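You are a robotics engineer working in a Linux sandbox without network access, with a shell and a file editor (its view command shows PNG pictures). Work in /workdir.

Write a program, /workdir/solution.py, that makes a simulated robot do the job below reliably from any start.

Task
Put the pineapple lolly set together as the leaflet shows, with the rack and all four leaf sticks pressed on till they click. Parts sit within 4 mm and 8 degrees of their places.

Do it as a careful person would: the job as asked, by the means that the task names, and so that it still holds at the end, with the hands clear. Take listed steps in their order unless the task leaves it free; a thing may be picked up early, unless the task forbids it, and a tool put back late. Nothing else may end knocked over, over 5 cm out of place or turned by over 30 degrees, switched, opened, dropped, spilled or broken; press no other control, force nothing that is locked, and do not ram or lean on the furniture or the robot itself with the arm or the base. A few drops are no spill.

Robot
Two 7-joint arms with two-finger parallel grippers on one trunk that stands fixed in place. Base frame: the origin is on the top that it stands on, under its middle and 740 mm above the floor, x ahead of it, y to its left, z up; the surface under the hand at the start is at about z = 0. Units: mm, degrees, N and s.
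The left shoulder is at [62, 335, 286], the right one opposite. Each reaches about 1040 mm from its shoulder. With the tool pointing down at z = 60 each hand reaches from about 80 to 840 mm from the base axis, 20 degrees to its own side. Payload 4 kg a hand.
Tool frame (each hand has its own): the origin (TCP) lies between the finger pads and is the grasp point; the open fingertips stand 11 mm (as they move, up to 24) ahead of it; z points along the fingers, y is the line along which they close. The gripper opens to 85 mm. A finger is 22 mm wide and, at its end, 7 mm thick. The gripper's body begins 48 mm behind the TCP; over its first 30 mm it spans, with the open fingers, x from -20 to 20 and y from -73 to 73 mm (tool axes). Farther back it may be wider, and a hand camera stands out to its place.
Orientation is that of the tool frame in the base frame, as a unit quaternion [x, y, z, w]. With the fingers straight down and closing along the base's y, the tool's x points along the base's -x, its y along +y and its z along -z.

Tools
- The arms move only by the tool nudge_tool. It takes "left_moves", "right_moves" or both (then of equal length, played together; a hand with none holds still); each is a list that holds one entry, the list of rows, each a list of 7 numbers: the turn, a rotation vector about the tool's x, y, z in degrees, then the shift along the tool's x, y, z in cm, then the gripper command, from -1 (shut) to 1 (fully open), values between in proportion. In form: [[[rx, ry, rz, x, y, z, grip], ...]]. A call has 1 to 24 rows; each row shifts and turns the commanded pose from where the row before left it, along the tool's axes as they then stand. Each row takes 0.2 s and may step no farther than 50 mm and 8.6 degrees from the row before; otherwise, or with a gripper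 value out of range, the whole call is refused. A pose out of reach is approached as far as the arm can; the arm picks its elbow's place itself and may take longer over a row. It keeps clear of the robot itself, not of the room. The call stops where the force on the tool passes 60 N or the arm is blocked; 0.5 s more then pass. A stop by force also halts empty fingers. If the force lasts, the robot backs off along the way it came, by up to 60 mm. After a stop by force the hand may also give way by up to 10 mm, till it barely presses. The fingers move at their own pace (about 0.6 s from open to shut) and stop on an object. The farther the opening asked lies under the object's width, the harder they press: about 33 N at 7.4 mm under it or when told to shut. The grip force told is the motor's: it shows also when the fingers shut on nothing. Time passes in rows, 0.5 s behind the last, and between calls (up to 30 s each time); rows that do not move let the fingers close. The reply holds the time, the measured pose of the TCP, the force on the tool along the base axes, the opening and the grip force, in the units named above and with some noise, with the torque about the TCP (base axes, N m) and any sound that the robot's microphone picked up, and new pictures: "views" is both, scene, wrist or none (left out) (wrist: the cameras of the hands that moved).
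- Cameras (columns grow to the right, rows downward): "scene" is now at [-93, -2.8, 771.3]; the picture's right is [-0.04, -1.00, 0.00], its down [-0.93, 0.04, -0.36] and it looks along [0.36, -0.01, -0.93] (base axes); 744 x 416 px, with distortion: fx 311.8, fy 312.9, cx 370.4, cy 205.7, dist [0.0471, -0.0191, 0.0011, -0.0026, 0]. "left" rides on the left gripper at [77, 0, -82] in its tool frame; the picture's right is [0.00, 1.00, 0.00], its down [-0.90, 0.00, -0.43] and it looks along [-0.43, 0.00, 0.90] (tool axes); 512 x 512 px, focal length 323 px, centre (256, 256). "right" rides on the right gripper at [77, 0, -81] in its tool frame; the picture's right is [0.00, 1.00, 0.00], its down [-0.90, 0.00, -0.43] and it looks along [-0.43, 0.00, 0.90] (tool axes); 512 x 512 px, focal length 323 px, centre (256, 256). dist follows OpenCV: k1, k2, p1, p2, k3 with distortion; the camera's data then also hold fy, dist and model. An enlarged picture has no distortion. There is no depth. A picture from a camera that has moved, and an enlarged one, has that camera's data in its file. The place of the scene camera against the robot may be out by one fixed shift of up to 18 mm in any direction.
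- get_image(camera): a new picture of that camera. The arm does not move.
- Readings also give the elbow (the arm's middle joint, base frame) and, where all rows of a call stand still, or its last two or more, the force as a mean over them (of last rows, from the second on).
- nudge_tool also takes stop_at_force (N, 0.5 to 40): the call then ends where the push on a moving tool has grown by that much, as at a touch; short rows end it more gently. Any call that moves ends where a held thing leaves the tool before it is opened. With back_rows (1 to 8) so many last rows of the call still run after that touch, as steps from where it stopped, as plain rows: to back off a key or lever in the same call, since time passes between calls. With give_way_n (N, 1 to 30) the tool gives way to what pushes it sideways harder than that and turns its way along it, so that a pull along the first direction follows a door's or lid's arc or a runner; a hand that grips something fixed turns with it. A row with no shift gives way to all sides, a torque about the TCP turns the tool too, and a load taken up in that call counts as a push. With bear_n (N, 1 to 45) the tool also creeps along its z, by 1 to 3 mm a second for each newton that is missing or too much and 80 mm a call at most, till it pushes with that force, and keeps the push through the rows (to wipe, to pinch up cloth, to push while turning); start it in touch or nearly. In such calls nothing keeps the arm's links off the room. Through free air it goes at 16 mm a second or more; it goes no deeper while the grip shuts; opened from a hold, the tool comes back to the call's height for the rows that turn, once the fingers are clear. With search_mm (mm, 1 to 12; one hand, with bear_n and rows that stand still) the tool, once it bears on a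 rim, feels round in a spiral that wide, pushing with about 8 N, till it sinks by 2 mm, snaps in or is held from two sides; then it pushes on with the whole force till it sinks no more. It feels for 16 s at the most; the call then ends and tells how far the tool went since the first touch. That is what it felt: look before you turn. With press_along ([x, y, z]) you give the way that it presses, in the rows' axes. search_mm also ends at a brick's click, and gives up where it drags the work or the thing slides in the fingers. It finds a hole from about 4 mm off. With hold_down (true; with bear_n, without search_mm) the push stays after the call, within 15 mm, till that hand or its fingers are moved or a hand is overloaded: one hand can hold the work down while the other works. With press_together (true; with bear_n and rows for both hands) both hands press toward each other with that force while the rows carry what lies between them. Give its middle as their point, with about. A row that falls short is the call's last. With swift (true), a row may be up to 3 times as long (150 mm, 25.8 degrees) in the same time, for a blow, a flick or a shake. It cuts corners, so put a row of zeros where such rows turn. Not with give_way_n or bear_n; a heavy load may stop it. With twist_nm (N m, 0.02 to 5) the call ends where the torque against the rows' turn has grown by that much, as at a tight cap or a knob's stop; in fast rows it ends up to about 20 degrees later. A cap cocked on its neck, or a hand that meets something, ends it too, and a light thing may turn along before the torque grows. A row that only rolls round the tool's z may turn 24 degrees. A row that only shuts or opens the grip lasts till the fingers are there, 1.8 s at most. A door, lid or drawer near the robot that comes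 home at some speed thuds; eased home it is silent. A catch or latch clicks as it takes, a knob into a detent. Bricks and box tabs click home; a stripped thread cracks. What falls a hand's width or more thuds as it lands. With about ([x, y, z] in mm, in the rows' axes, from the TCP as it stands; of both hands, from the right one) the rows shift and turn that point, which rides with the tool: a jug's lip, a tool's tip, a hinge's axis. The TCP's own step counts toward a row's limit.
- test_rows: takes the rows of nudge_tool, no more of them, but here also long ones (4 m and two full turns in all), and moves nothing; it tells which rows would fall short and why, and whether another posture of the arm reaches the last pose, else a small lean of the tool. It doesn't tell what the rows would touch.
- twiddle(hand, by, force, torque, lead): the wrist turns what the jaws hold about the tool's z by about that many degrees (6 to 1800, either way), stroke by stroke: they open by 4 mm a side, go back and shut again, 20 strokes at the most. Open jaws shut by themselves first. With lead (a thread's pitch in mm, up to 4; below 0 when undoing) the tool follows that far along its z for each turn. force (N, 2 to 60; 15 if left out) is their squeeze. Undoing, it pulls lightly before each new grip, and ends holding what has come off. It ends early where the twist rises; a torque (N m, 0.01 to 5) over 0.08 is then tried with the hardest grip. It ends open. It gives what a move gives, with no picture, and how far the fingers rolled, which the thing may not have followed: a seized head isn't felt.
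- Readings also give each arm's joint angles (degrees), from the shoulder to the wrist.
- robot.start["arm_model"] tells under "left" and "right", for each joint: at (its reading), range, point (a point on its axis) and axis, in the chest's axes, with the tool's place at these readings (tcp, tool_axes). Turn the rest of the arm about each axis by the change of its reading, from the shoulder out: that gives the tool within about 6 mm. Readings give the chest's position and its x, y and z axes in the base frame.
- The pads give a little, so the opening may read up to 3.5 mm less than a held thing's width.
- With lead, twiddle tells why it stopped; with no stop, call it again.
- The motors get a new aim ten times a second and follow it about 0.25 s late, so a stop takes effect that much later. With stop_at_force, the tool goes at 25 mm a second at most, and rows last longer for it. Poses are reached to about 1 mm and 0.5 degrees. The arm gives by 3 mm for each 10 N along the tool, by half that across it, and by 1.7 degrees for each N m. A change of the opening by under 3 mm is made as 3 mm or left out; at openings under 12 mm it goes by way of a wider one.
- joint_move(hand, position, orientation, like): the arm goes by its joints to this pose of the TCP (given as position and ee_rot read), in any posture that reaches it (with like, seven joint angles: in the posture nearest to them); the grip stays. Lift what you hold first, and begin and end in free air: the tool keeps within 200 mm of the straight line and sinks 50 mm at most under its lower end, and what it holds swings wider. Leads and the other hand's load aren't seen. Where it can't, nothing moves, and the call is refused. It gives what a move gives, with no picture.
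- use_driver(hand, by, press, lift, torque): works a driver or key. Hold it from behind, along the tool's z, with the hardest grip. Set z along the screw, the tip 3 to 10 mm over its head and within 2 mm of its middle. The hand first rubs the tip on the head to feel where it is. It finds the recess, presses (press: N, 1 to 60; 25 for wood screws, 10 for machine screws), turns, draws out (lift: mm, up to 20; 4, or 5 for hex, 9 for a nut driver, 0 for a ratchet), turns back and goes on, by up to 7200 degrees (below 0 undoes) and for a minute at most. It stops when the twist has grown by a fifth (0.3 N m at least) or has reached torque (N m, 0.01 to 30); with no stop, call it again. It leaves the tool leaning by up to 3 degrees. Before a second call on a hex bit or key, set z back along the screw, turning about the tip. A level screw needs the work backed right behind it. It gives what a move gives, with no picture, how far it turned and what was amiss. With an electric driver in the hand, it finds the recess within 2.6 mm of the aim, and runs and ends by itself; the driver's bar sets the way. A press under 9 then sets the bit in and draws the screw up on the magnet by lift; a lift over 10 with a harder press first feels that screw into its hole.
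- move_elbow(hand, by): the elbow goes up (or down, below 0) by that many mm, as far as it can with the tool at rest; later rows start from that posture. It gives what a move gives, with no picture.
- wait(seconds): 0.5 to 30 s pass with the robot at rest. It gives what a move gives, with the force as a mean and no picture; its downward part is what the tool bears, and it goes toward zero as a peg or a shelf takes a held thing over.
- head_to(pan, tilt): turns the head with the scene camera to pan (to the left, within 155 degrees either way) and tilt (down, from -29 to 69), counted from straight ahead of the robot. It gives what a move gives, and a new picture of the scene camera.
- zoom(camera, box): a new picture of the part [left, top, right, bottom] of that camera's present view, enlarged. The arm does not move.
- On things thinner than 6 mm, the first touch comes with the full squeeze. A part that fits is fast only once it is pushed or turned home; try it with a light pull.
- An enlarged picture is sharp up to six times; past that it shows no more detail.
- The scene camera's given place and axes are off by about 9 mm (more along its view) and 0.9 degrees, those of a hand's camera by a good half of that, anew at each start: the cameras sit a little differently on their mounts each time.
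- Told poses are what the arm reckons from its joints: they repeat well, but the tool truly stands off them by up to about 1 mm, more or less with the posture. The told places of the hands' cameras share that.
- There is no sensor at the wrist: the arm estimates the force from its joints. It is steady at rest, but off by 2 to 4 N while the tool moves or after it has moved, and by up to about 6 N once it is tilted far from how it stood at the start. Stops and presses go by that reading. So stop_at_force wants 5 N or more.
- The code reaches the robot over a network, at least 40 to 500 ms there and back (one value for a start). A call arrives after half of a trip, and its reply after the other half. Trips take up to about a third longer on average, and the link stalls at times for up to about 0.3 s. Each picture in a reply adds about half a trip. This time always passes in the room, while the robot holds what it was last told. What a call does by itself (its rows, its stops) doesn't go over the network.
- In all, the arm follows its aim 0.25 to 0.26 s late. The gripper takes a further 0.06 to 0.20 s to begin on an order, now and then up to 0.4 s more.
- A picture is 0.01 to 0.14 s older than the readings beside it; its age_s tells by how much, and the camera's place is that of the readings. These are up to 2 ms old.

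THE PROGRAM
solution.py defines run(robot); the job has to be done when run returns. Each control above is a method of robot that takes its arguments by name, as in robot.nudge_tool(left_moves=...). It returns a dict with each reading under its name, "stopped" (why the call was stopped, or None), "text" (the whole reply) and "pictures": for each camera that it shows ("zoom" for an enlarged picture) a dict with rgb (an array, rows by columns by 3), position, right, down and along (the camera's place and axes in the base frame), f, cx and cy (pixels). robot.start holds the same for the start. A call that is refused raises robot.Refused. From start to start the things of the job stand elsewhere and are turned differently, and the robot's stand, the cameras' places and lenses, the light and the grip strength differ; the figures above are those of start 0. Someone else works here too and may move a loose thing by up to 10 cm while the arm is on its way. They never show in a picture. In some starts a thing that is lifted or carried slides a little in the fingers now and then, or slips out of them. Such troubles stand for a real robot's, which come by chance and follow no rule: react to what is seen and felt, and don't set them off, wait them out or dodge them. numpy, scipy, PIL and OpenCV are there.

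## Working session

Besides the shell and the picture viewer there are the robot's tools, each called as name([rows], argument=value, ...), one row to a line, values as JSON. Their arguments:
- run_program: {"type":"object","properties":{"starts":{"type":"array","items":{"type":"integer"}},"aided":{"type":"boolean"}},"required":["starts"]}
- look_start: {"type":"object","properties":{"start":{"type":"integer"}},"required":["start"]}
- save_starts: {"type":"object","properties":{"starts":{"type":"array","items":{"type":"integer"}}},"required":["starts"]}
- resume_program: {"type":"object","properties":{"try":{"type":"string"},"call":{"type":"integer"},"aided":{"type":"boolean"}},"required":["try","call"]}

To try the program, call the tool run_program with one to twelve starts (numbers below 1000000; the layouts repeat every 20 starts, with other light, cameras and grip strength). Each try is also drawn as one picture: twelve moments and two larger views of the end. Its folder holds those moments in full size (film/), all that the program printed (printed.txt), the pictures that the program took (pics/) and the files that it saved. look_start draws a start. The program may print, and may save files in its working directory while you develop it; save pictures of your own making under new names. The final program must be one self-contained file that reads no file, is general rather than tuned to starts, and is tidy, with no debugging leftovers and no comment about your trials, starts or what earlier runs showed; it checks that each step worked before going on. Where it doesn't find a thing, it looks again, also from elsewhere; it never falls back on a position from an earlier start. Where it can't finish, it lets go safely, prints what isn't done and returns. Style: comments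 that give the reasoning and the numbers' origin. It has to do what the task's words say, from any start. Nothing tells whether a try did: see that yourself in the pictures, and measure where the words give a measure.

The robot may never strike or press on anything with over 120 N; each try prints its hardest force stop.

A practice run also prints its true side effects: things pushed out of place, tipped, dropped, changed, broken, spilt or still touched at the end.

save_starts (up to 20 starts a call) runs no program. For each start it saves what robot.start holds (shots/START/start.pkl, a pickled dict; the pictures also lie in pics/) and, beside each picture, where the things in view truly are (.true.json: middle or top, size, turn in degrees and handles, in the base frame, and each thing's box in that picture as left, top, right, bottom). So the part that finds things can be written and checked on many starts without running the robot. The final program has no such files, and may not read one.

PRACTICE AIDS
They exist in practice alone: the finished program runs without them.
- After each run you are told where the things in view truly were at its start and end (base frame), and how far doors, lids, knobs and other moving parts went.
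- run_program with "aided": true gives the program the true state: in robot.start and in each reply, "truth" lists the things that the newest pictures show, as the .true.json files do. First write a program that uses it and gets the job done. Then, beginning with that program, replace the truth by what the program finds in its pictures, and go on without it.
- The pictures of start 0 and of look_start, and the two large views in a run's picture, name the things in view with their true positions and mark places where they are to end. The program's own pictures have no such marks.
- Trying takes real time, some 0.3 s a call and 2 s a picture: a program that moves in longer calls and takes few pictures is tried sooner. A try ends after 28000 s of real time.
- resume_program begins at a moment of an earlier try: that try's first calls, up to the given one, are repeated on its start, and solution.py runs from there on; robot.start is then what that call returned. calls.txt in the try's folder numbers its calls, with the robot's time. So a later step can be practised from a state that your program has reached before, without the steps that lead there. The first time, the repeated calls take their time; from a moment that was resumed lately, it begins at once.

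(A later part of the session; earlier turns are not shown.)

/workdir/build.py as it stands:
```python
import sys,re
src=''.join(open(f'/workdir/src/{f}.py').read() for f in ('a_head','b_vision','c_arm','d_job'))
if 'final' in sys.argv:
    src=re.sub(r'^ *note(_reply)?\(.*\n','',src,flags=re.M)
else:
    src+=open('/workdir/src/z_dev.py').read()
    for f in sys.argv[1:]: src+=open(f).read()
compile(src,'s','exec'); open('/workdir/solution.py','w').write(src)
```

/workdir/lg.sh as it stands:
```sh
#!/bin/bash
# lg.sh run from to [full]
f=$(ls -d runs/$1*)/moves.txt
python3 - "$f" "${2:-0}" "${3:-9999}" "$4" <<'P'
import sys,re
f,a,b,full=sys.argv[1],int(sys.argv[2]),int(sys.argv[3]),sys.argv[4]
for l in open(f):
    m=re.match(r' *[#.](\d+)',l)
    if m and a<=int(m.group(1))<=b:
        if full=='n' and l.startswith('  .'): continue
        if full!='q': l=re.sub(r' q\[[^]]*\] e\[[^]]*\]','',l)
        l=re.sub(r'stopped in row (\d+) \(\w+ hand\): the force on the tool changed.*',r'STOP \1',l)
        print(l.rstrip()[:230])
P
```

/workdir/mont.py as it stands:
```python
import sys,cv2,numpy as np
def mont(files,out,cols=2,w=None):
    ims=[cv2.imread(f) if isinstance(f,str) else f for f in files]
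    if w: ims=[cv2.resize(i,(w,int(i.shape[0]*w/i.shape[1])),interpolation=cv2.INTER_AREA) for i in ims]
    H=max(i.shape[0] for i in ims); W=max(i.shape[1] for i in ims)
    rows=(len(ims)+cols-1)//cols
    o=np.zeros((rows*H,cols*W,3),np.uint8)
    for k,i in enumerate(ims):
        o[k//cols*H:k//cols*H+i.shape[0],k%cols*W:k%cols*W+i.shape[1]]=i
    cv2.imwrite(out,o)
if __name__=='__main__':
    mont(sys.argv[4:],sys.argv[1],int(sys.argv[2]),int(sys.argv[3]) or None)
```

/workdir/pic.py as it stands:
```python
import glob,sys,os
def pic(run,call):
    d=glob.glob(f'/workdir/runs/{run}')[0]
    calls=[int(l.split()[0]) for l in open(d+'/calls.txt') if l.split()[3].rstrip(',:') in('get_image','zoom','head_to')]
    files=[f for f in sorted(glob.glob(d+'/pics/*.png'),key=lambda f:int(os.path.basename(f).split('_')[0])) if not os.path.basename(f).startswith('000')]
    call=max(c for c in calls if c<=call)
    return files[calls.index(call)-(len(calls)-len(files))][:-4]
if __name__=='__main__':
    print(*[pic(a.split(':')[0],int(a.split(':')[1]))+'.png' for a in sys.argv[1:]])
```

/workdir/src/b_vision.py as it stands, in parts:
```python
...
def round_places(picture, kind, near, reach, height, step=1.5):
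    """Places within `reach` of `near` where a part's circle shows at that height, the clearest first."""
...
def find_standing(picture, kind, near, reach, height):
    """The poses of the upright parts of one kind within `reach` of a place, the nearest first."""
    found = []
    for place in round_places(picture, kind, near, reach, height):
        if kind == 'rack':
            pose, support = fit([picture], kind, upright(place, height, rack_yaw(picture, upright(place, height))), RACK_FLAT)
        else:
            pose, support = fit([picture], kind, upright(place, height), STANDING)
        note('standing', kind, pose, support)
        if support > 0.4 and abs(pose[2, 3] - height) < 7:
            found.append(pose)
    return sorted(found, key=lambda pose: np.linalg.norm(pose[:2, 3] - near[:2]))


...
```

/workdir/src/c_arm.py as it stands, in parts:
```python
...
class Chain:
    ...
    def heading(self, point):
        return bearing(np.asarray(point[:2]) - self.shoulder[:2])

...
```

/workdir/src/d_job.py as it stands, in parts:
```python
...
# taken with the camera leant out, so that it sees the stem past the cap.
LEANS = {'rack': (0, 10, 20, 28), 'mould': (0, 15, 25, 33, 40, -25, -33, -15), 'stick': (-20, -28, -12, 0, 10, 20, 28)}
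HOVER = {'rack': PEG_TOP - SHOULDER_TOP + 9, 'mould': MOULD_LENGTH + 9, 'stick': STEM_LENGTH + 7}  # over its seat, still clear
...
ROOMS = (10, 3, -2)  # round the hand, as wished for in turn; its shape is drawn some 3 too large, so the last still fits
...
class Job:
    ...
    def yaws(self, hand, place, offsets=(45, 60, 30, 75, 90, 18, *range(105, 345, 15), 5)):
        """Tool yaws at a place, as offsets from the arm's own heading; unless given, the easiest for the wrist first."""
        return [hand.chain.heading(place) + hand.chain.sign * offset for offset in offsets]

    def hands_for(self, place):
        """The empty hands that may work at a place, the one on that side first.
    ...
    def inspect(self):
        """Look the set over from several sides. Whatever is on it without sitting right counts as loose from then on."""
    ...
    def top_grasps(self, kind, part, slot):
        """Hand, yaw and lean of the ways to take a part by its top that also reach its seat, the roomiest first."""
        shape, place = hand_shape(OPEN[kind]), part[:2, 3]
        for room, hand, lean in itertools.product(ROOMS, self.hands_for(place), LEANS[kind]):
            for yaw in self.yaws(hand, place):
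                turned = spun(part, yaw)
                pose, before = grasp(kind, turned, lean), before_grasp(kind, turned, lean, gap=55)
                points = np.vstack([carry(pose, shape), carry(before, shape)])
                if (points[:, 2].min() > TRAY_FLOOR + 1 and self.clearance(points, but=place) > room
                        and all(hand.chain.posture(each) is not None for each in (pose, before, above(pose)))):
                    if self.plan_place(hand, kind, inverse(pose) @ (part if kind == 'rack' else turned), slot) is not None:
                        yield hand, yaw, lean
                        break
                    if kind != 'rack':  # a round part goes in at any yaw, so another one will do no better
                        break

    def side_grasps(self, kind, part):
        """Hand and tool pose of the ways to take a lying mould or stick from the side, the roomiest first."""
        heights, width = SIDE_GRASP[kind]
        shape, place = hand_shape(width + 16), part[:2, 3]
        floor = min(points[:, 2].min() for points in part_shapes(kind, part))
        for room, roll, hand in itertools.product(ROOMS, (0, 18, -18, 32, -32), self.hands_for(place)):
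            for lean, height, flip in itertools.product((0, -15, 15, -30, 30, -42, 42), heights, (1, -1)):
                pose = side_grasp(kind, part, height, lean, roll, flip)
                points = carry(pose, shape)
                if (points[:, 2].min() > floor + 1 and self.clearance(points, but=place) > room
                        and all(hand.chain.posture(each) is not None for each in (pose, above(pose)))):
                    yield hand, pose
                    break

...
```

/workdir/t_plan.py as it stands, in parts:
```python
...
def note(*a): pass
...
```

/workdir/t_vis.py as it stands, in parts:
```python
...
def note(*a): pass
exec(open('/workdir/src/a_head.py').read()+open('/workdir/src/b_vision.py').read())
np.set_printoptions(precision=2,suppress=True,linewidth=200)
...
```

```bash
cd /workdir && sed -i 's/itertools.product((0, -15, 15, -30, 30, -42, 42), heights/itertools.product((0, -15, 15, -30, -42), heights/' src/d_job.py; for s in 0 2 5 9 16; do echo == $s; ./lg.sh 022_start$s 0 999 n | grep -E "TESTDROP|lying|END" | awk '!s[substr($0,6,30)]++' | head -7| cut -c1-200; done; ./lg.sh 022_start0 104 135 | cut -c1-180;  python3 mont.py tmp/m.jpg 3 460 $(python3 pic.py 022_start5:159 022_start5:163 022_start0:124 )
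```

```text
== 0
#84 done TESTDROP mould 1 [245.  95. 194.]
#114 lying mould <[225.55  69.05  75.91] y-90.1 t22.7> 0.97 <[225.55  68.9   75.54] y-90.0 t23.8> 0.91 ERR [ 0.7 -0.6  0.6] true yaw 7.0 tilt 24
#158 done TESTDROP mould 1 [ 254. -142.  195.]
#190 lying mould <[ 259.51 -286.08   24.3 ] y9.9 t89.2> 0.95 <[ 259.21 -285.59   24.2 ] y10.5 t89.8> 0.75 ERR [ 0.8  0.9 -0.9] true yaw 10.0 tilt 90
== 2
#67 done TESTDROP mould 1 [293.  76. 194.]
#95 lying mould <[293.02  75.29 121.42] y-71.8 t2.1> 0.96 <[293.04  75.8  121.02] y-71.7 t0.5> 0.80 ERR [-0.2 -0.4  0. ] true yaw -37.0 tilt 0
#229 done TESTDROP stick 1 [ 390. -227.  227.]
#260 lying stick <[ 334.26 -169.98   24.48] y-173.5 t106.3> 0.83 <[ 333.65 -169.68   26.33] y-173.5 t105.0> 0.85 ERR [-0.3  0.5  0.1] true yaw -1.0 tilt 106
== 5
#67 done TESTDROP mould 1 [340. 267. 195.]
#95 lying mould <[341.76 376.36  23.87] y89.7 t88.5> 0.95 <[341.53 376.09  24.49] y89.9 t89.7> 0.83 ERR [ 0.5  0.1 -0.7] true yaw 0.0 tilt 90
#135 done TESTDROP mould 1 [332. 229. 194.]
#163 lying mould <[446.19 212.69  20.24] y-14.7 t92.4> 0.95 <[445.79 212.01  21.42] y-14.4 t90.2> 0.69 ERR [-0.1 -0.   0.5] true yaw -15.0 tilt 90
#186 lying mould <[446.09 212.47  20.69] y-15.0 t91.7> 0.95 <[446.05 212.1   20.95] y-14.1 t91.0> 0.69 ERR [ 0.1 -0.1  0.6] true yaw -15.0 tilt 90
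#209 lying mould <[446.42 212.74  20.11] y-14.6 t91.9> 0.95 <[446.05 212.19  20.87] y-14.4 t90.2> 0.73 ERR [ 0.2  0.2 -0. ] true yaw -15.0 tilt 90
#252 lying mould <[446.26 212.7   21.15] y-14.6 t90.9> 0.95 <[445.89 211.87  21.49] y-14.4 t90.1> 0.68 ERR [ 0.  -0.2  0.6] true yaw -15.0 tilt 90
== 9
#85 done TESTDROP mould 1 [198. 153. 194.]
== 16
#83 done TESTDROP mould 1 [301.   7. 194.]
#111 lying mould <[299.7   11.38  81.53] y-161.3 t7.8> 0.89 <[300.7   11.75  81.7 ] y-161.3 t0.4> 0.65 ERR [-0.5 -1.4  0.7] true yaw 28.0 tilt 0
#183 done TESTDROP stick 1 [314. -20. 226.]
#213 lying stick <[249.26 -19.33  90.07] y175.3 t109.8> 0.91 <[249.4  -19.37  90.68] y175.4 t109.7> 0.85 ERR [ 0.3 -0.2  0.2] true yaw -26.0 tilt 110
#256 done TESTDROP stick 1 [ 322. -214.  227.]
#286 lying stick <[ 266.91 -240.53   24.48] y140.5 t106.9> 0.85 <[ 266.86 -240.08   25.73] y140.6 t106.2> 0.83 ERR [ 0.6  0.5 -0.3] true yaw -12.0 tilt 105
#312 lying stick <[ 267.21 -240.62   24.3 ] y140.2 t107.6> 0.85 <[ 266.85 -240.07   25.74] y140.6 t106.1> 0.83 ERR [ 0.6  0.5 -0.3] true yaw -12.0 tilt 105
  .104 l t184.1 [276.7, -10.1, 206.7] y97 F[-1.7, 2.4, -2.9] w85.1
#105 set <[275.73  -1.66  49.4 ] y88.6 t0.0> 0.88
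#105 inspect mould [-0.8  -0.21  0.23] 0.87 0.67
#105 inspected [mould None None None] rack:[] mould:[[227.02  85.85] [ 182.14 -177.04] [ 180.27 -269.08]] stick:[[ 359.34 -161.88] [ 357.58 -282.93] [ 280.09 -160.12] [ 278.75 -281
  .106 l t192.3 [227.3, 86.2, 165.6] y-38 F[1.0, -1.1, -3.3] w85.1
#107 standing mould <[226.91  66.84  74.16] y0.0 t0.0> 0.14 ERR [  1.9 -17.2  -3.8] true yaw 7.0 tilt 24
  .108 l t193.7 [227.3, 86.1, 165.6] y-38 F[0.9, -1.0, -3.2] w85.1
  .109 l t195.0 [218.8, 90.9, 165.7] y-32 F[-1.6, -1.2, -3.5] w85.1
  .111 l t199.7 [219.6, 80.7, 166.1] y33 F[-1.1, 0.7, -0.9] w85.1
  .113 l t204.2 [228.1, 76.7, 165.6] y98 F[-1.2, 1.2, -1.9] w85.1
#114 standing mould <[244.87  29.26  78.08] y-0.0 t0.0> 0.64 ERR [ 1.9 -2.7 -2.9] true yaw -28.0 tilt 0
#114 standing mould <[226.56  65.49  75.78] y0.0 t0.0> 0.17 ERR [  1.6 -18.5  -2.2] true yaw 7.0 tilt 24
#114 lying mould <[225.55  69.05  75.91] y-90.1 t22.7> 0.97 <[225.55  68.9   75.54] y-90.0 t23.8> 0.91 ERR [ 0.7 -0.6  0.6] true yaw 7.0 tilt 24
  .115 l t206.6 [225.1, 38.8, 144.3] y104 F[0.1, -1.0, -1.2] w60.5
  .116 l t209.1 [225.7, 56.3, 104.5] y104 F[1.7, -2.2, -0.7] w60.5
#117 standing mould <[225.44  69.83  74.95] y-90.0 t23.6> 0.77 ERR [ 0.6  0.2 -0. ] true yaw 7.0 tilt 24
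  .118 l t211.7 [225.1, 69.5, 76.1] y104 F[1.9, -2.6, -0.8] w60.5
  .119 l t213.1 [225.0, 69.5, 76.1] y104 F[1.1, -3.1, -0.6] w41.6
  .120 l t215.0 [225.6, 69.7, 192.6] y104 F[1.4, -1.3, -3.4] w41.6
  .121 l t216.0 [225.5, 69.8, 216.8] y104 F[0.4, -1.6, -4.4] w41.6
  .122 l t223.5 [317.9, -6.7, 217.0] y-6 F[-0.8, 1.3, -2.6] w41.6
  .123 l t224.4 [317.9, -6.6, 191.7] y-6 F[-0.8, -0.9, -0.9] w41.6
#124 held mould <[1.07 0.55 0.16] y-0.2 t0.3> <[318.71  -6.51 190.68] y-6.0 t0.3> 0.76 ERR [ 0.9 -0.5 -0.3] true yaw -14.0 tilt 0
#124 set <[275.72  -1.76  49.68] y88.7 t0.0> 0.79
  .125 l t226.0 [308.6, 29.9, 191.4] y-6 F[0.3, -1.6, -2.3] w41.6
  .126 l t228.0 [308.2, 30.1, 163.3] y-6 F[-0.8, -0.4, -1.6] w41.6
#127 held mould <[-0.27 -0.6   0.48] y-0.3 t0.2> <[308.67  29.63 162.75] y-6.3 t0.3> 0.80 ERR [ 0.7 -0.6 -0.3] true yaw -14.0 tilt 0
#127 set <[275.73  -1.87  49.64] y88.6 t0.0> 0.83
#127 hover 0.87 0.38
  .128 l t233.2 [307.7, 30.0, 87.1] y-6 F[-0.7, -0.9, -0.8] w41.6
  .129 l t235.4 [307.7, 29.9, 81.7] y-6 F[-0.8, 0.3, -0.6] w41.6 STOP 7
#129 left 0.15 False
  .130 l t236.5 [307.7, 29.9, 81.6] y-6 F[-0.8, 0.1, -1.3] w54.4
  .131 l t238.2 [308.0, 30.4, 200.3] y-6 F[0.0, 0.6, -4.4] w54.4
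  .132 l t242.0 [359.5, 400.5, 260.6] y57 F[-1.1, -1.9, -2.8] w54.4
  .133 r t244.9 [182.2, -177.0, 164.9] y6 F[1.6, -0.2, 0.0] w85.1
#134 standing mould <[ 179.76 -168.26   73.95] y0.0 t0.0> 1.00 ERR [ 0.8  1.7 -2. ] true yaw -1.0 tilt 0
  .135 r t246.3 [179.6, -168.4, 148.9] y8 F[-0.2, -3.4, 1.0] w60.0
```

View /workdir/tmp/m.jpg

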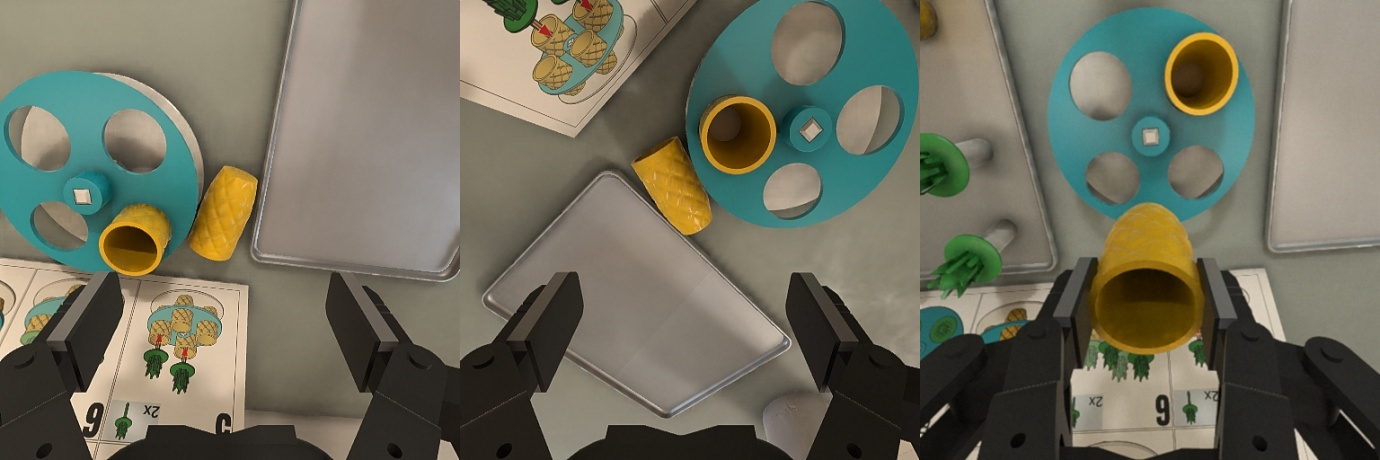

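```bash
cd /workdir && cat > tmp/cfg2.py <<'E'

# practice only: force the outward leans and the far yaws
_tg = Job.top_grasps
def _top(self, kind, part, slot):
    if kind == 'mould':
        n = self.slots.count('mould')
        LEANS['mould'] = [(-25,), (-33,), (-15,), (-25,)][n] + (-25, -33, -15, 0, 15, 25, 33, 40)
        want = LEANS['mould'][0]
        ways = list(itertools.islice(_tg(self, kind, part, slot), 12))
        ways.sort(key=lambda w: (w[2] != want, w[2] >= 0))
        note('way', ways[0][0].side, ways[0][2], ways[0][0].chain.sign * (ways[0][1] - ways[0][0].chain.heading(part[:2, 3])))
        return iter(ways)
    return _tg(self, kind, part, slot)
Job.top_grasps = _top
_nk = Job.step
def _step(self, kind):
    if kind == 'stick': self.inspect(); raise SystemExit
    _nk(self, kind)
Job.step = _step
E
python3 build.py tmp/cfg2.py
```

```text
(no output)
```

run_program(starts=[8,6,3,13], aided=true)

```text
start 8: the program ran to its end; ended at 285 s after 139 calls; force stops 0; side effects: none; picture: runs/023_start8/film.png
truly, at the start (base frame, mm): lolly stand middle [305.0, -10.0, 35.0], turned -79.0 degrees; lolly mould middle [182.0, 252.0, 40.0], turned -90.0 degrees; lolly mould middle [181.0, 162.0, 40.0], turned -90.0 degrees; lolly mould middle [178.0, -216.0, 40.0], turned -93.0 degrees; lolly mould middle [174.0, -306.0, 40.0], turned -93.0 degrees; lolly rack middle [314.0, 207.0, 16.0], turned -75.0 degrees; leaf stick middle [359.0, -211.0, 56.0], turned -93.0 degrees; leaf stick middle [353.0, -330.0, 56.0], turned -93.0 degrees; leaf stick middle [281.0, -207.0, 56.0], turned -93.0 degrees; leaf stick middle [275.0, -326.0, 56.0], turned -93.0 degrees; leaflet middle [531.0, -65.0, 133.0], turned -90.0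 degrees; baking tray middle [266.0, -266.0, 29.0], turned -93.0 degrees; baking tray middle [272.0, 207.0, 6.0], turned -90.0 degrees
truly, at the end (base frame, mm): lolly stand middle [307.0, -10.0, 35.0], turned -79.0 degrees; lolly mould middle [332.0, 28.0, 45.0], turned 179.0 degrees; lolly mould middle [269.0, 17.0, 45.0], turned -31.0 degrees; lolly mould middle [345.0, -36.0, 45.0], turned -2.0 degrees; lolly mould middle [280.0, -48.0, 45.0], turned 80.0 degrees; lolly rack middle [307.0, -10.0, 56.0], turned -79.0 degrees; leaf stick middle [359.0, -211.0, 56.0], turned -93.0 degrees; leaf stick middle [353.0, -330.0, 56.0], turned -93.0 degrees; leaf stick middle [281.0, -207.0, 56.0], turned -93.0 degrees; leaf stick middle [275.0, -326.0, 56.0], turned -93.0 degrees; leaflet middle [531.0, -65.0, 133.0], turned -90.0 degrees; baking tray middle [266.0, -266.0, 29.0], turned -93.0 degrees; baking tray middle [272.0, 207.0, 6.0], turned -90.0 degrees
real 136 s cpu 10

start 6: the program ran to its end; ended at 332 s after 165 calls; force stops 0; side effects: none; picture: runs/023_start6/film.png
truly, at the start (base frame, mm): lolly stand middle [195.0, 52.0, 35.0], turned 9.0 degrees; lolly mould middle [223.0, 318.0, 40.0], turned -86.0 degrees; lolly mould middle [229.0, 228.0, 40.0], turned -86.0 degrees; lolly mould middle [233.0, -140.0, 40.0], turned -90.0 degrees; lolly mould middle [233.0, -230.0, 40.0], turned -90.0 degrees; lolly rack middle [358.0, 282.0, 16.0], turned -71.0 degrees; leaf stick middle [413.0, -125.0, 56.0], turned -90.0 degrees; leaf stick middle [413.0, -245.0, 56.0], turned -90.0 degrees; leaf stick middle [335.0, -125.0, 56.0], turned -90.0 degrees; leaf stick middle [335.0, -245.0, 56.0], turned -90.0 degrees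; leaflet middle [588.0, 63.0, 133.0], turned -89.0 degrees; baking tray middle [316.0, 279.0, 6.0], turned -86.0 degrees; baking tray middle [323.0, -185.0, 29.0], turned -90.0 degrees
truly, at the end (base frame, mm): lolly stand middle [197.0, 49.0, 35.0], turned 10.0 degrees; lolly mould middle [223.0, 86.0, 45.0], turned -148.0 degrees; lolly mould middle [160.0, 74.0, 45.0], turned -79.0 degrees; lolly mould middle [235.0, 23.0, 45.0], turned -89.0 degrees; lolly mould middle [170.0, 12.0, 45.0], turned -124.0 degrees; lolly rack middle [197.0, 49.0, 56.0], turned -80.0 degrees; leaf stick middle [413.0, -125.0, 56.0], turned -90.0 degrees; leaf stick middle [413.0, -245.0, 56.0], turned -90.0 degrees; leaf stick middle [335.0, -125.0, 56.0], turned -90.0 degrees; leaf stick middle [335.0, -245.0, 56.0], turned -90.0 degrees; baking tray middle [323.0, -185.0, 29.0], turned -90.0 degrees; baking tray middle [316.0, 279.0, 6.0], turned -86.0 degrees; leaflet middle [588.0, 63.0, 133.0], turned -89.0 degrees
#89 trouble the mould did not go down into its seat
real 162 s cpu 9

start 3: the program ran to its end; ended at 430 s after 217 calls; force stops 0; side effects: none; picture: runs/023_start3/film.png
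truly, at the start (base frame, mm): lolly stand middle [255.0, 165.0, 35.0], turned -90.0 degrees; lolly mould middle [178.0, 418.0, 40.0], turned -90.0 degrees; lolly mould middle [178.0, 328.0, 40.0], turned -90.0 degrees; lolly mould middle [183.0, -40.0, 40.0], turned -90.0 degrees; lolly mould middle [183.0, -130.0, 40.0], turned -90.0 degrees; lolly rack middle [310.0, 373.0, 16.0], turned -75.0 degrees; leaf stick middle [363.0, -25.0, 56.0], turned -90.0 degrees; leaf stick middle [363.0, -145.0, 56.0], turned -90.0 degrees; leaf stick middle [285.0, -25.0, 56.0], turned -90.0 degrees; leaf stick middle [285.0, -145.0, 56.0], turned -90.0 degrees; baking tray middle [268.0, 373.0, 6.0], turned -90.0 degrees; baking tray middle [273.0, -85.0, 29.0], turned -90.0 degrees; leaflet middle [529.0, 135.0, 133.0], turned -91.0 degrees
truly, at the end (base frame, mm): lolly stand middle [254.0, 165.0, 35.0], turned -90.0 degrees; lolly mould middle [222.0, 196.0, 45.0], turned -150.0 degrees; lolly mould middle [286.0, 198.0, 45.0], turned 152.0 degrees; lolly mould middle [288.0, 132.0, 45.0], turned -170.0 degrees; lolly mould middle [222.0, 132.0, 45.0], turned 10.0 degrees; lolly rack middle [254.0, 165.0, 56.0], turned -90.0 degrees; leaf stick middle [363.0, -25.0, 56.0], turned -90.0 degrees; leaf stick middle [363.0, -145.0, 56.0], turned -90.0 degrees; leaf stick middle [285.0, -25.0, 56.0], turned -90.0 degrees; leaf stick middle [285.0, -145.0, 56.0], turned -90.0 degrees; leaflet middle [529.0, 135.0, 133.0], turned -91.0 degrees; baking tray middle [268.0, 373.0, 6.0], turned -90.0 degrees; baking tray middle [273.0, -85.0, 29.0], turned -90.0 degrees
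#62 trouble the mould is no longer where it was seen
#82 trouble the mould is no longer where it was seen
#102 trouble the mould is no longer where it was seen
#122 trouble the mould is no longer where it was seen
real 195 s cpu 16

start 13: the program ran to its end; ended at 254 s after 137 calls; force stops 0; side effects: none; picture: runs/023_start13/film.png
truly, at the start (base frame, mm): lolly stand middle [301.0, -42.0, 35.0], turned -102.0 degrees; lolly mould middle [181.0, 238.0, 40.0], turned -89.0 degrees; lolly mould middle [182.0, 148.0, 40.0], turned -89.0 degrees; lolly mould middle [177.0, -217.0, 40.0], turned -91.0 degrees; lolly mould middle [175.0, -307.0, 40.0], turned -91.0 degrees; lolly rack middle [314.0, 194.0, 16.0], turned -74.0 degrees; leaf stick middle [357.0, -205.0, 56.0], turned -91.0 degrees; leaf stick middle [355.0, -325.0, 56.0], turned -91.0 degrees; leaf stick middle [279.0, -204.0, 56.0], turned -91.0 degrees; leaf stick middle [277.0, -323.0, 56.0], turned -91.0 degrees; leaflet middle [523.0, -15.0, 133.0], turned -90.0 degrees; baking tray middle [266.0, -263.0, 29.0], turned -91.0 degrees
truly, at the end (base frame, mm): lolly stand middle [296.0, -39.0, 35.0], turned -100.0 degrees; lolly mould middle [269.0, -1.0, 45.0], turned 164.0 degrees; lolly mould middle [334.0, -14.0, 45.0], turned -173.0 degrees; lolly mould middle [258.0, -66.0, 45.0], turned 39.0 degrees; lolly mould middle [322.0, -78.0, 45.0], turned 17.0 degrees; lolly rack middle [296.0, -39.0, 56.0], turned -100.0 degrees; leaf stick middle [357.0, -205.0, 56.0], turned -91.0 degrees; leaf stick middle [355.0, -325.0, 56.0], turned -91.0 degrees; leaf stick middle [279.0, -204.0, 56.0], turned -91.0 degrees; leaf stick middle [277.0, -323.0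, 56.0], turned -91.0 degrees; leaflet middle [523.0, -15.0, 133.0], turned -90.0 degrees; baking tray middle [266.0, -263.0, 29.0], turned -91.0 degrees; baking tray middle [272.0, 194.0, 6.0], turned -89.0 degrees
real 127 s cpu 10
```

```bash
cd /workdir && for s in 8 6 13; do echo == $s; ./lg.sh 023_start$s 55 999 n | grep -E "way|held|left|trouble" | uniq | cut -c1-170; done; ./lg.sh 023_start3 55 63 | cut -c1-170; python3 mont.py tmp/m.jpg 3 460 $(python3 pic.py 023_start3:62 023_start6:83 023_start6:86 )
```

```text
== 8
#59 way left -25 135.00
#67 held mould <[-3.4  -0.41  0.18] y-0.0 t2.3> <[324.44  -5.56 190.48] y11.2 t2.2> 0.68 ERR [-2.2 -0.7  0.5] true yaw 0.0 tilt 0
#70 held mould <[-0.13  0.01 -0.02] y-0.8 t0.1> <[331.65  28.45 161.38] y10.5 t0.3> 0.73 ERR [-1.3 -0.4  0.4] true yaw 0.0 tilt 2
#72 left 0.79 False
#74 way left -33 135.00
#76 way left -33 135.00
#84 held mould <[-0.18 -0.3  -4.22] y0.0 t4.0> <[292.05   1.49 186.31] y137.6 t3.9> 0.65 ERR [-1.8  1.1 -4.6] true yaw -32.0 tilt 0
#87 held mould <[ 3.36 -0.37  4.22] y-0.0 t6.8> <[265.97  18.87 166.26] y137.5 t6.8> 0.71 ERR [-0.9  1.  -0.5] true yaw -32.0 tilt 4
#89 held mould <[ 0.91  0.04 -0.16] y-1.2 t0.0> <[267.83  16.4  162.13] y136.3 t0.2> 0.71 ERR [-1.1  1.5  0.1] true yaw -32.0 tilt 3
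#91 left 0.53 False
#93 way right -15 150.00
#97 way right -15 165.00
#105 held mould <[-0.12 -0.41 -0.43] y-0.3 t0.5> <[334.6  -25.88 190.49] y-28.8 t0.3> 0.80 ERR [ 0.6 -1.7 -0.5] true yaw -2.0 tilt 0
#108 held mould <[-0.17  0.11  0.44] y0.4 t0.0> <[345.1  -37.44 162.23] y-28.0 t0.1> 0.75 ERR [ 1.1 -1.5 -0.8] true yaw -1.0 tilt 0
#110 left -0.27 False
#112 way right -25 150.00
#114 way right -25 165.00
#122 held mould <[-3.28 -1.53  0.88] y0.1 t2.0> <[328.15  -5.95 191.8 ] y22.2 t2.3> 0.65 ERR [ 0.3 -3.1 -0.2] true yaw -10.0 tilt 1
#125 held mould <[-0.45  0.61  0.28] y0.5 t0.0> <[281.78 -50.05 161.75] y22.6 t0.2> 0.66 ERR [-0.2 -2.2 -0.3] true yaw -10.0 tilt 2
#127 left 1.14 False
== 6
#55 way left -25 120.00
#60 way left -25 120.00
#68 held mould <[-0.79  0.79  0.77] y-0.0 t0.1> <[209.59  70.55 191.87] y48.3 t0.3> 0.78 ERR [0.4 1.6 0.9] true yaw 31.0 tilt 1
#71 held mould <[-0.69 -0.23  0.28] y-0.4 t0.2> <[220.73  88.29 163.23] y48.0 t0.1> 0.77 ERR [-0.2  1.3  0.2] true yaw 31.0 tilt 1
#73 left 1.04 False
#75 way left -33 165.00
#77 way left -33 165.00
#85 held mould <[ 1.04 -0.19 -0.34] y0.9 t0.2> <[183.58  66.69 190.  ] y126.7 t0.3> 0.58 ERR [-1.2  1.7 -0. ] true yaw -3.0 tilt 0
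#88 held mould <[0.03 0.37 0.21] y-0.5 t0.1> <[157.56  78.01 161.52] y125.2 t0.1> 0.55 ERR [-1.4  2.   0.5] true yaw -4.0 tilt 0
#89 left 13.02 False
#89 trouble the mould did not go down into its seat
#112 held mould <[ 0.59 -0.21 -0.03] y-0.0 t0.4> <[182.66  59.37 190.39] y141.1 t0.5> 0.64 ERR [-1.1  1.3  0.4] true yaw 11.0 tilt 0
#115 held mould <[-0.44  0.48  0.09] y-0.0 t0.3> <[158.57  76.42 161.19] y141.1 t0.3> 0.60 ERR [-1.6  1.5  0.2] true yaw 11.0 tilt 0
#117 left 0.48 False
#119 way right -15 75.00
#123 way right -15 75.00
#131 held mould <[ 0.13 -1.12  0.28] y-0.2 t0.1> <[224.17  33.94 190.41] y-26.6 t0.2> 0.87 ERR [ 0.2 -1.1  0.4] true yaw 1.0 tilt 0
#134 held mould <[-0.28  0.66 -0.52] y-0.0 t0.1> <[235.33  20.76 161.29] y-26.1 t0.2> 0.88 ERR [ 0.5 -1.3 -0.7] true yaw 1.0 tilt 0
#136 left -0.41 False
#138 way right -25 105.00
#140 way right -25 105.00
#148 held mould <[ 0.65 -0.02 -0.19] y0.0 t0.0> <[189.6   23.66 190.99] y-108.1 t0.3> 0.83 ERR [-0.5 -2.2 -0. ] true yaw -34.0 tilt 0
#151 held mould <[ 0.27 -0.26  0.06] y-0.5 t0.1> <[170.27   8.67 162.55] y-108.6 t0.2> 0.81 ERR [-0.8 -2.3 -0.4] true yaw -33.0 tilt 0
#153 left 0.06 False
== 13
#58 way left -25 120.00
#66 held mould <[-1.74  0.4  -0.37] y0.4 t0.4> <[320.97 -51.51 190.68] y-27.7 t0.9> 0.48 ERR [-0.5  0.3 -0.3] true yaw -18.0 tilt 0
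#69 held mould <[ 1.76 -1.05 -0.49] y-0.2 t3.4> <[274.    -5.72 162.11] y-28.2 t3.7> 0.54 ERR [ 2.3 -2.  -0.8] true yaw -18.0 tilt 0
#71 held mould <[-0.36 -0.16  0.42] y-0.0 t0.4> <[272.76  -3.57 163.05] y-28.0 t0.6> 0.48 ERR [ 2.  -1.9 -0.9] true yaw -18.0 tilt 4
#73 left 0.05 False
#75 way left -33 135.00
#77 way left -33 135.00
#85 held mould <[ 1.75 -0.01 -4.28] y0.0 t2.9> <[318.18 -44.02 186.14] y-7.1 t3.1> 0.50 ERR [ 2.1 -1.1 -3.8] true yaw 7.0 tilt 4
#88 held mould <[-0.03 -0.33 -0.33] y-0.4 t0.1> <[334.27 -14.25 161.46] y-7.5 t0.2> 0.42 ERR [ 2.3 -1.3 -3.5] true yaw 7.0 tilt 1
#90 left -3.24 False
#92 way right -15 150.00
#96 way right -15 165.00
#104 held mould <[ 1.26 -0.15 -0.45] y-0.4 t0.3> <[330.   -35.68 189.71] y8.2 t0.3> 0.71 ERR [ 3.  -0.5 -1.3] true yaw 37.0 tilt 1
#107 held mould <[-1.14  0.21  0.92] y-0.9 t0.4> <[258.62 -66.58 162.93] y7.8 t0.5> 0.72 ERR [ 1.3 -0.6 -1.1] true yaw 38.0 tilt 1
#109 left -0.67 False
#111 way right -25 150.00
#113 way right -25 165.00
#121 held mould <[ 0.35  0.26 -0.19] y-0.0 t0.5> <[315.3  -55.99 191.44] y-45.7 t0.4> 0.66 ERR [ 2.2 -0.7 -0.6] true yaw 16.0 tilt 0
#124 held mould <[-0.16  0.11  0.25] y0.4 t0.1> <[323.17 -77.94 162.09] y-45.3 t0.1> 0.60 ERR [ 2.2 -1.  -0.9] true yaw 16.0 tilt 0
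#126 left -0.71 False
  .55 r t111.9 [330.5, 168.0, 200.2] y4 F[-0.1, 0.0, 0.6] w85.3
  .56 r t114.9 [345.5, -78.3, 230.3] y-5 F[0.6, 2.1, 0.2] w85.3
  .57 r t117.3 [360.3, -325.0, 260.6] y-43 F[0.4, 0.7, 1.3] w85.3
  .58 l t123.9 [198.9, 414.4, 164.3] y150 F[-0.8, -0.6, 0.9] w38.4
#59 standing mould <[176.58 418.91  74.53] y0.0 t0.0> 0.95 ERR [-1.4  0.9 -1.5] true yaw 0.0 tilt 0
#59 way left -25 135.00
  .60 l t126.2 [176.6, 419.0, 148.9] y171 F[-0.6, -0.8, 1.1] w60.5
  .61 l t128.8 [176.7, 418.8, 106.6] y171 F[-0.5, -0.1, 0.1] w60.5
#62 trouble the mould is no longer where it was seen
  .63 l t130.1 [176.8, 418.8, 106.7] y171 F[-0.4, -0.1, 0.3] w60.5
```

View /workdir/tmp/m.jpg

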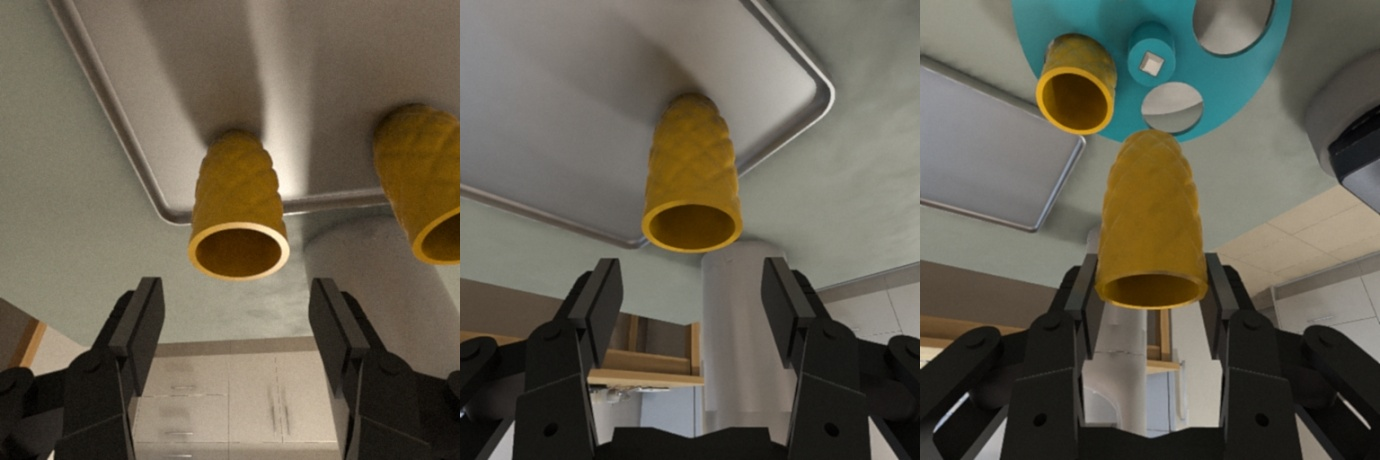

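```bash
cd /workdir && python3 - <<'E'
p='src/d_job.py'; s=open(p).read()
s=s.replace("(0, 15, 25, 33, 40, -25, -33, -15)","(0, 15, 25, 33, 40, -15, -25)")
s=s.replace('''        for room, hand, lean in itertools.product(ROOMS, self.hands_for(place), LEANS[kind]):
            for yaw in self.yaws(hand, place):
''','''        ways = itertools.product(ROOMS, self.hands_for(place), LEANS[kind])
        # A camera that is leant out sees a mould's rim edge-on and measures it less well, so that comes last.
        for room, hand, lean in sorted(ways, key=lambda way: kind == 'mould' and way[2] < 0):
            for yaw in self.yaws(hand, place):
''')
open(p,'w').write(s)
p='src/b_vision.py'; s=open(p).read()
s=s.replace("    for place in round_places(picture, kind, near, reach, height):\n        if kind == 'rack':","    for place in [near, *round_places(picture, kind, near, reach, height)]:\n        if kind == 'rack':")
open(p,'w').write(s)
E
(python3 t_mc.py 2 300 m > tmp/mc0.txt &  python3 t_mc.py 1 300 m > tmp/mc1.txt; wait); cat tmp/mc0.txt tmp/mc1.txt | grep -E "FAIL|-[12]5" | cut -c1-230; python3 build.py
```

```text
('mould', 'moved', -25, '') 1
FAIL 4 mould moved [ 162. -362.] stand [315. -23.] ['mould', 'mould', None, 'mould'] []
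('mould', 'moved', 'FAIL') 1
('mould', 'moved', -15, '') 1
```

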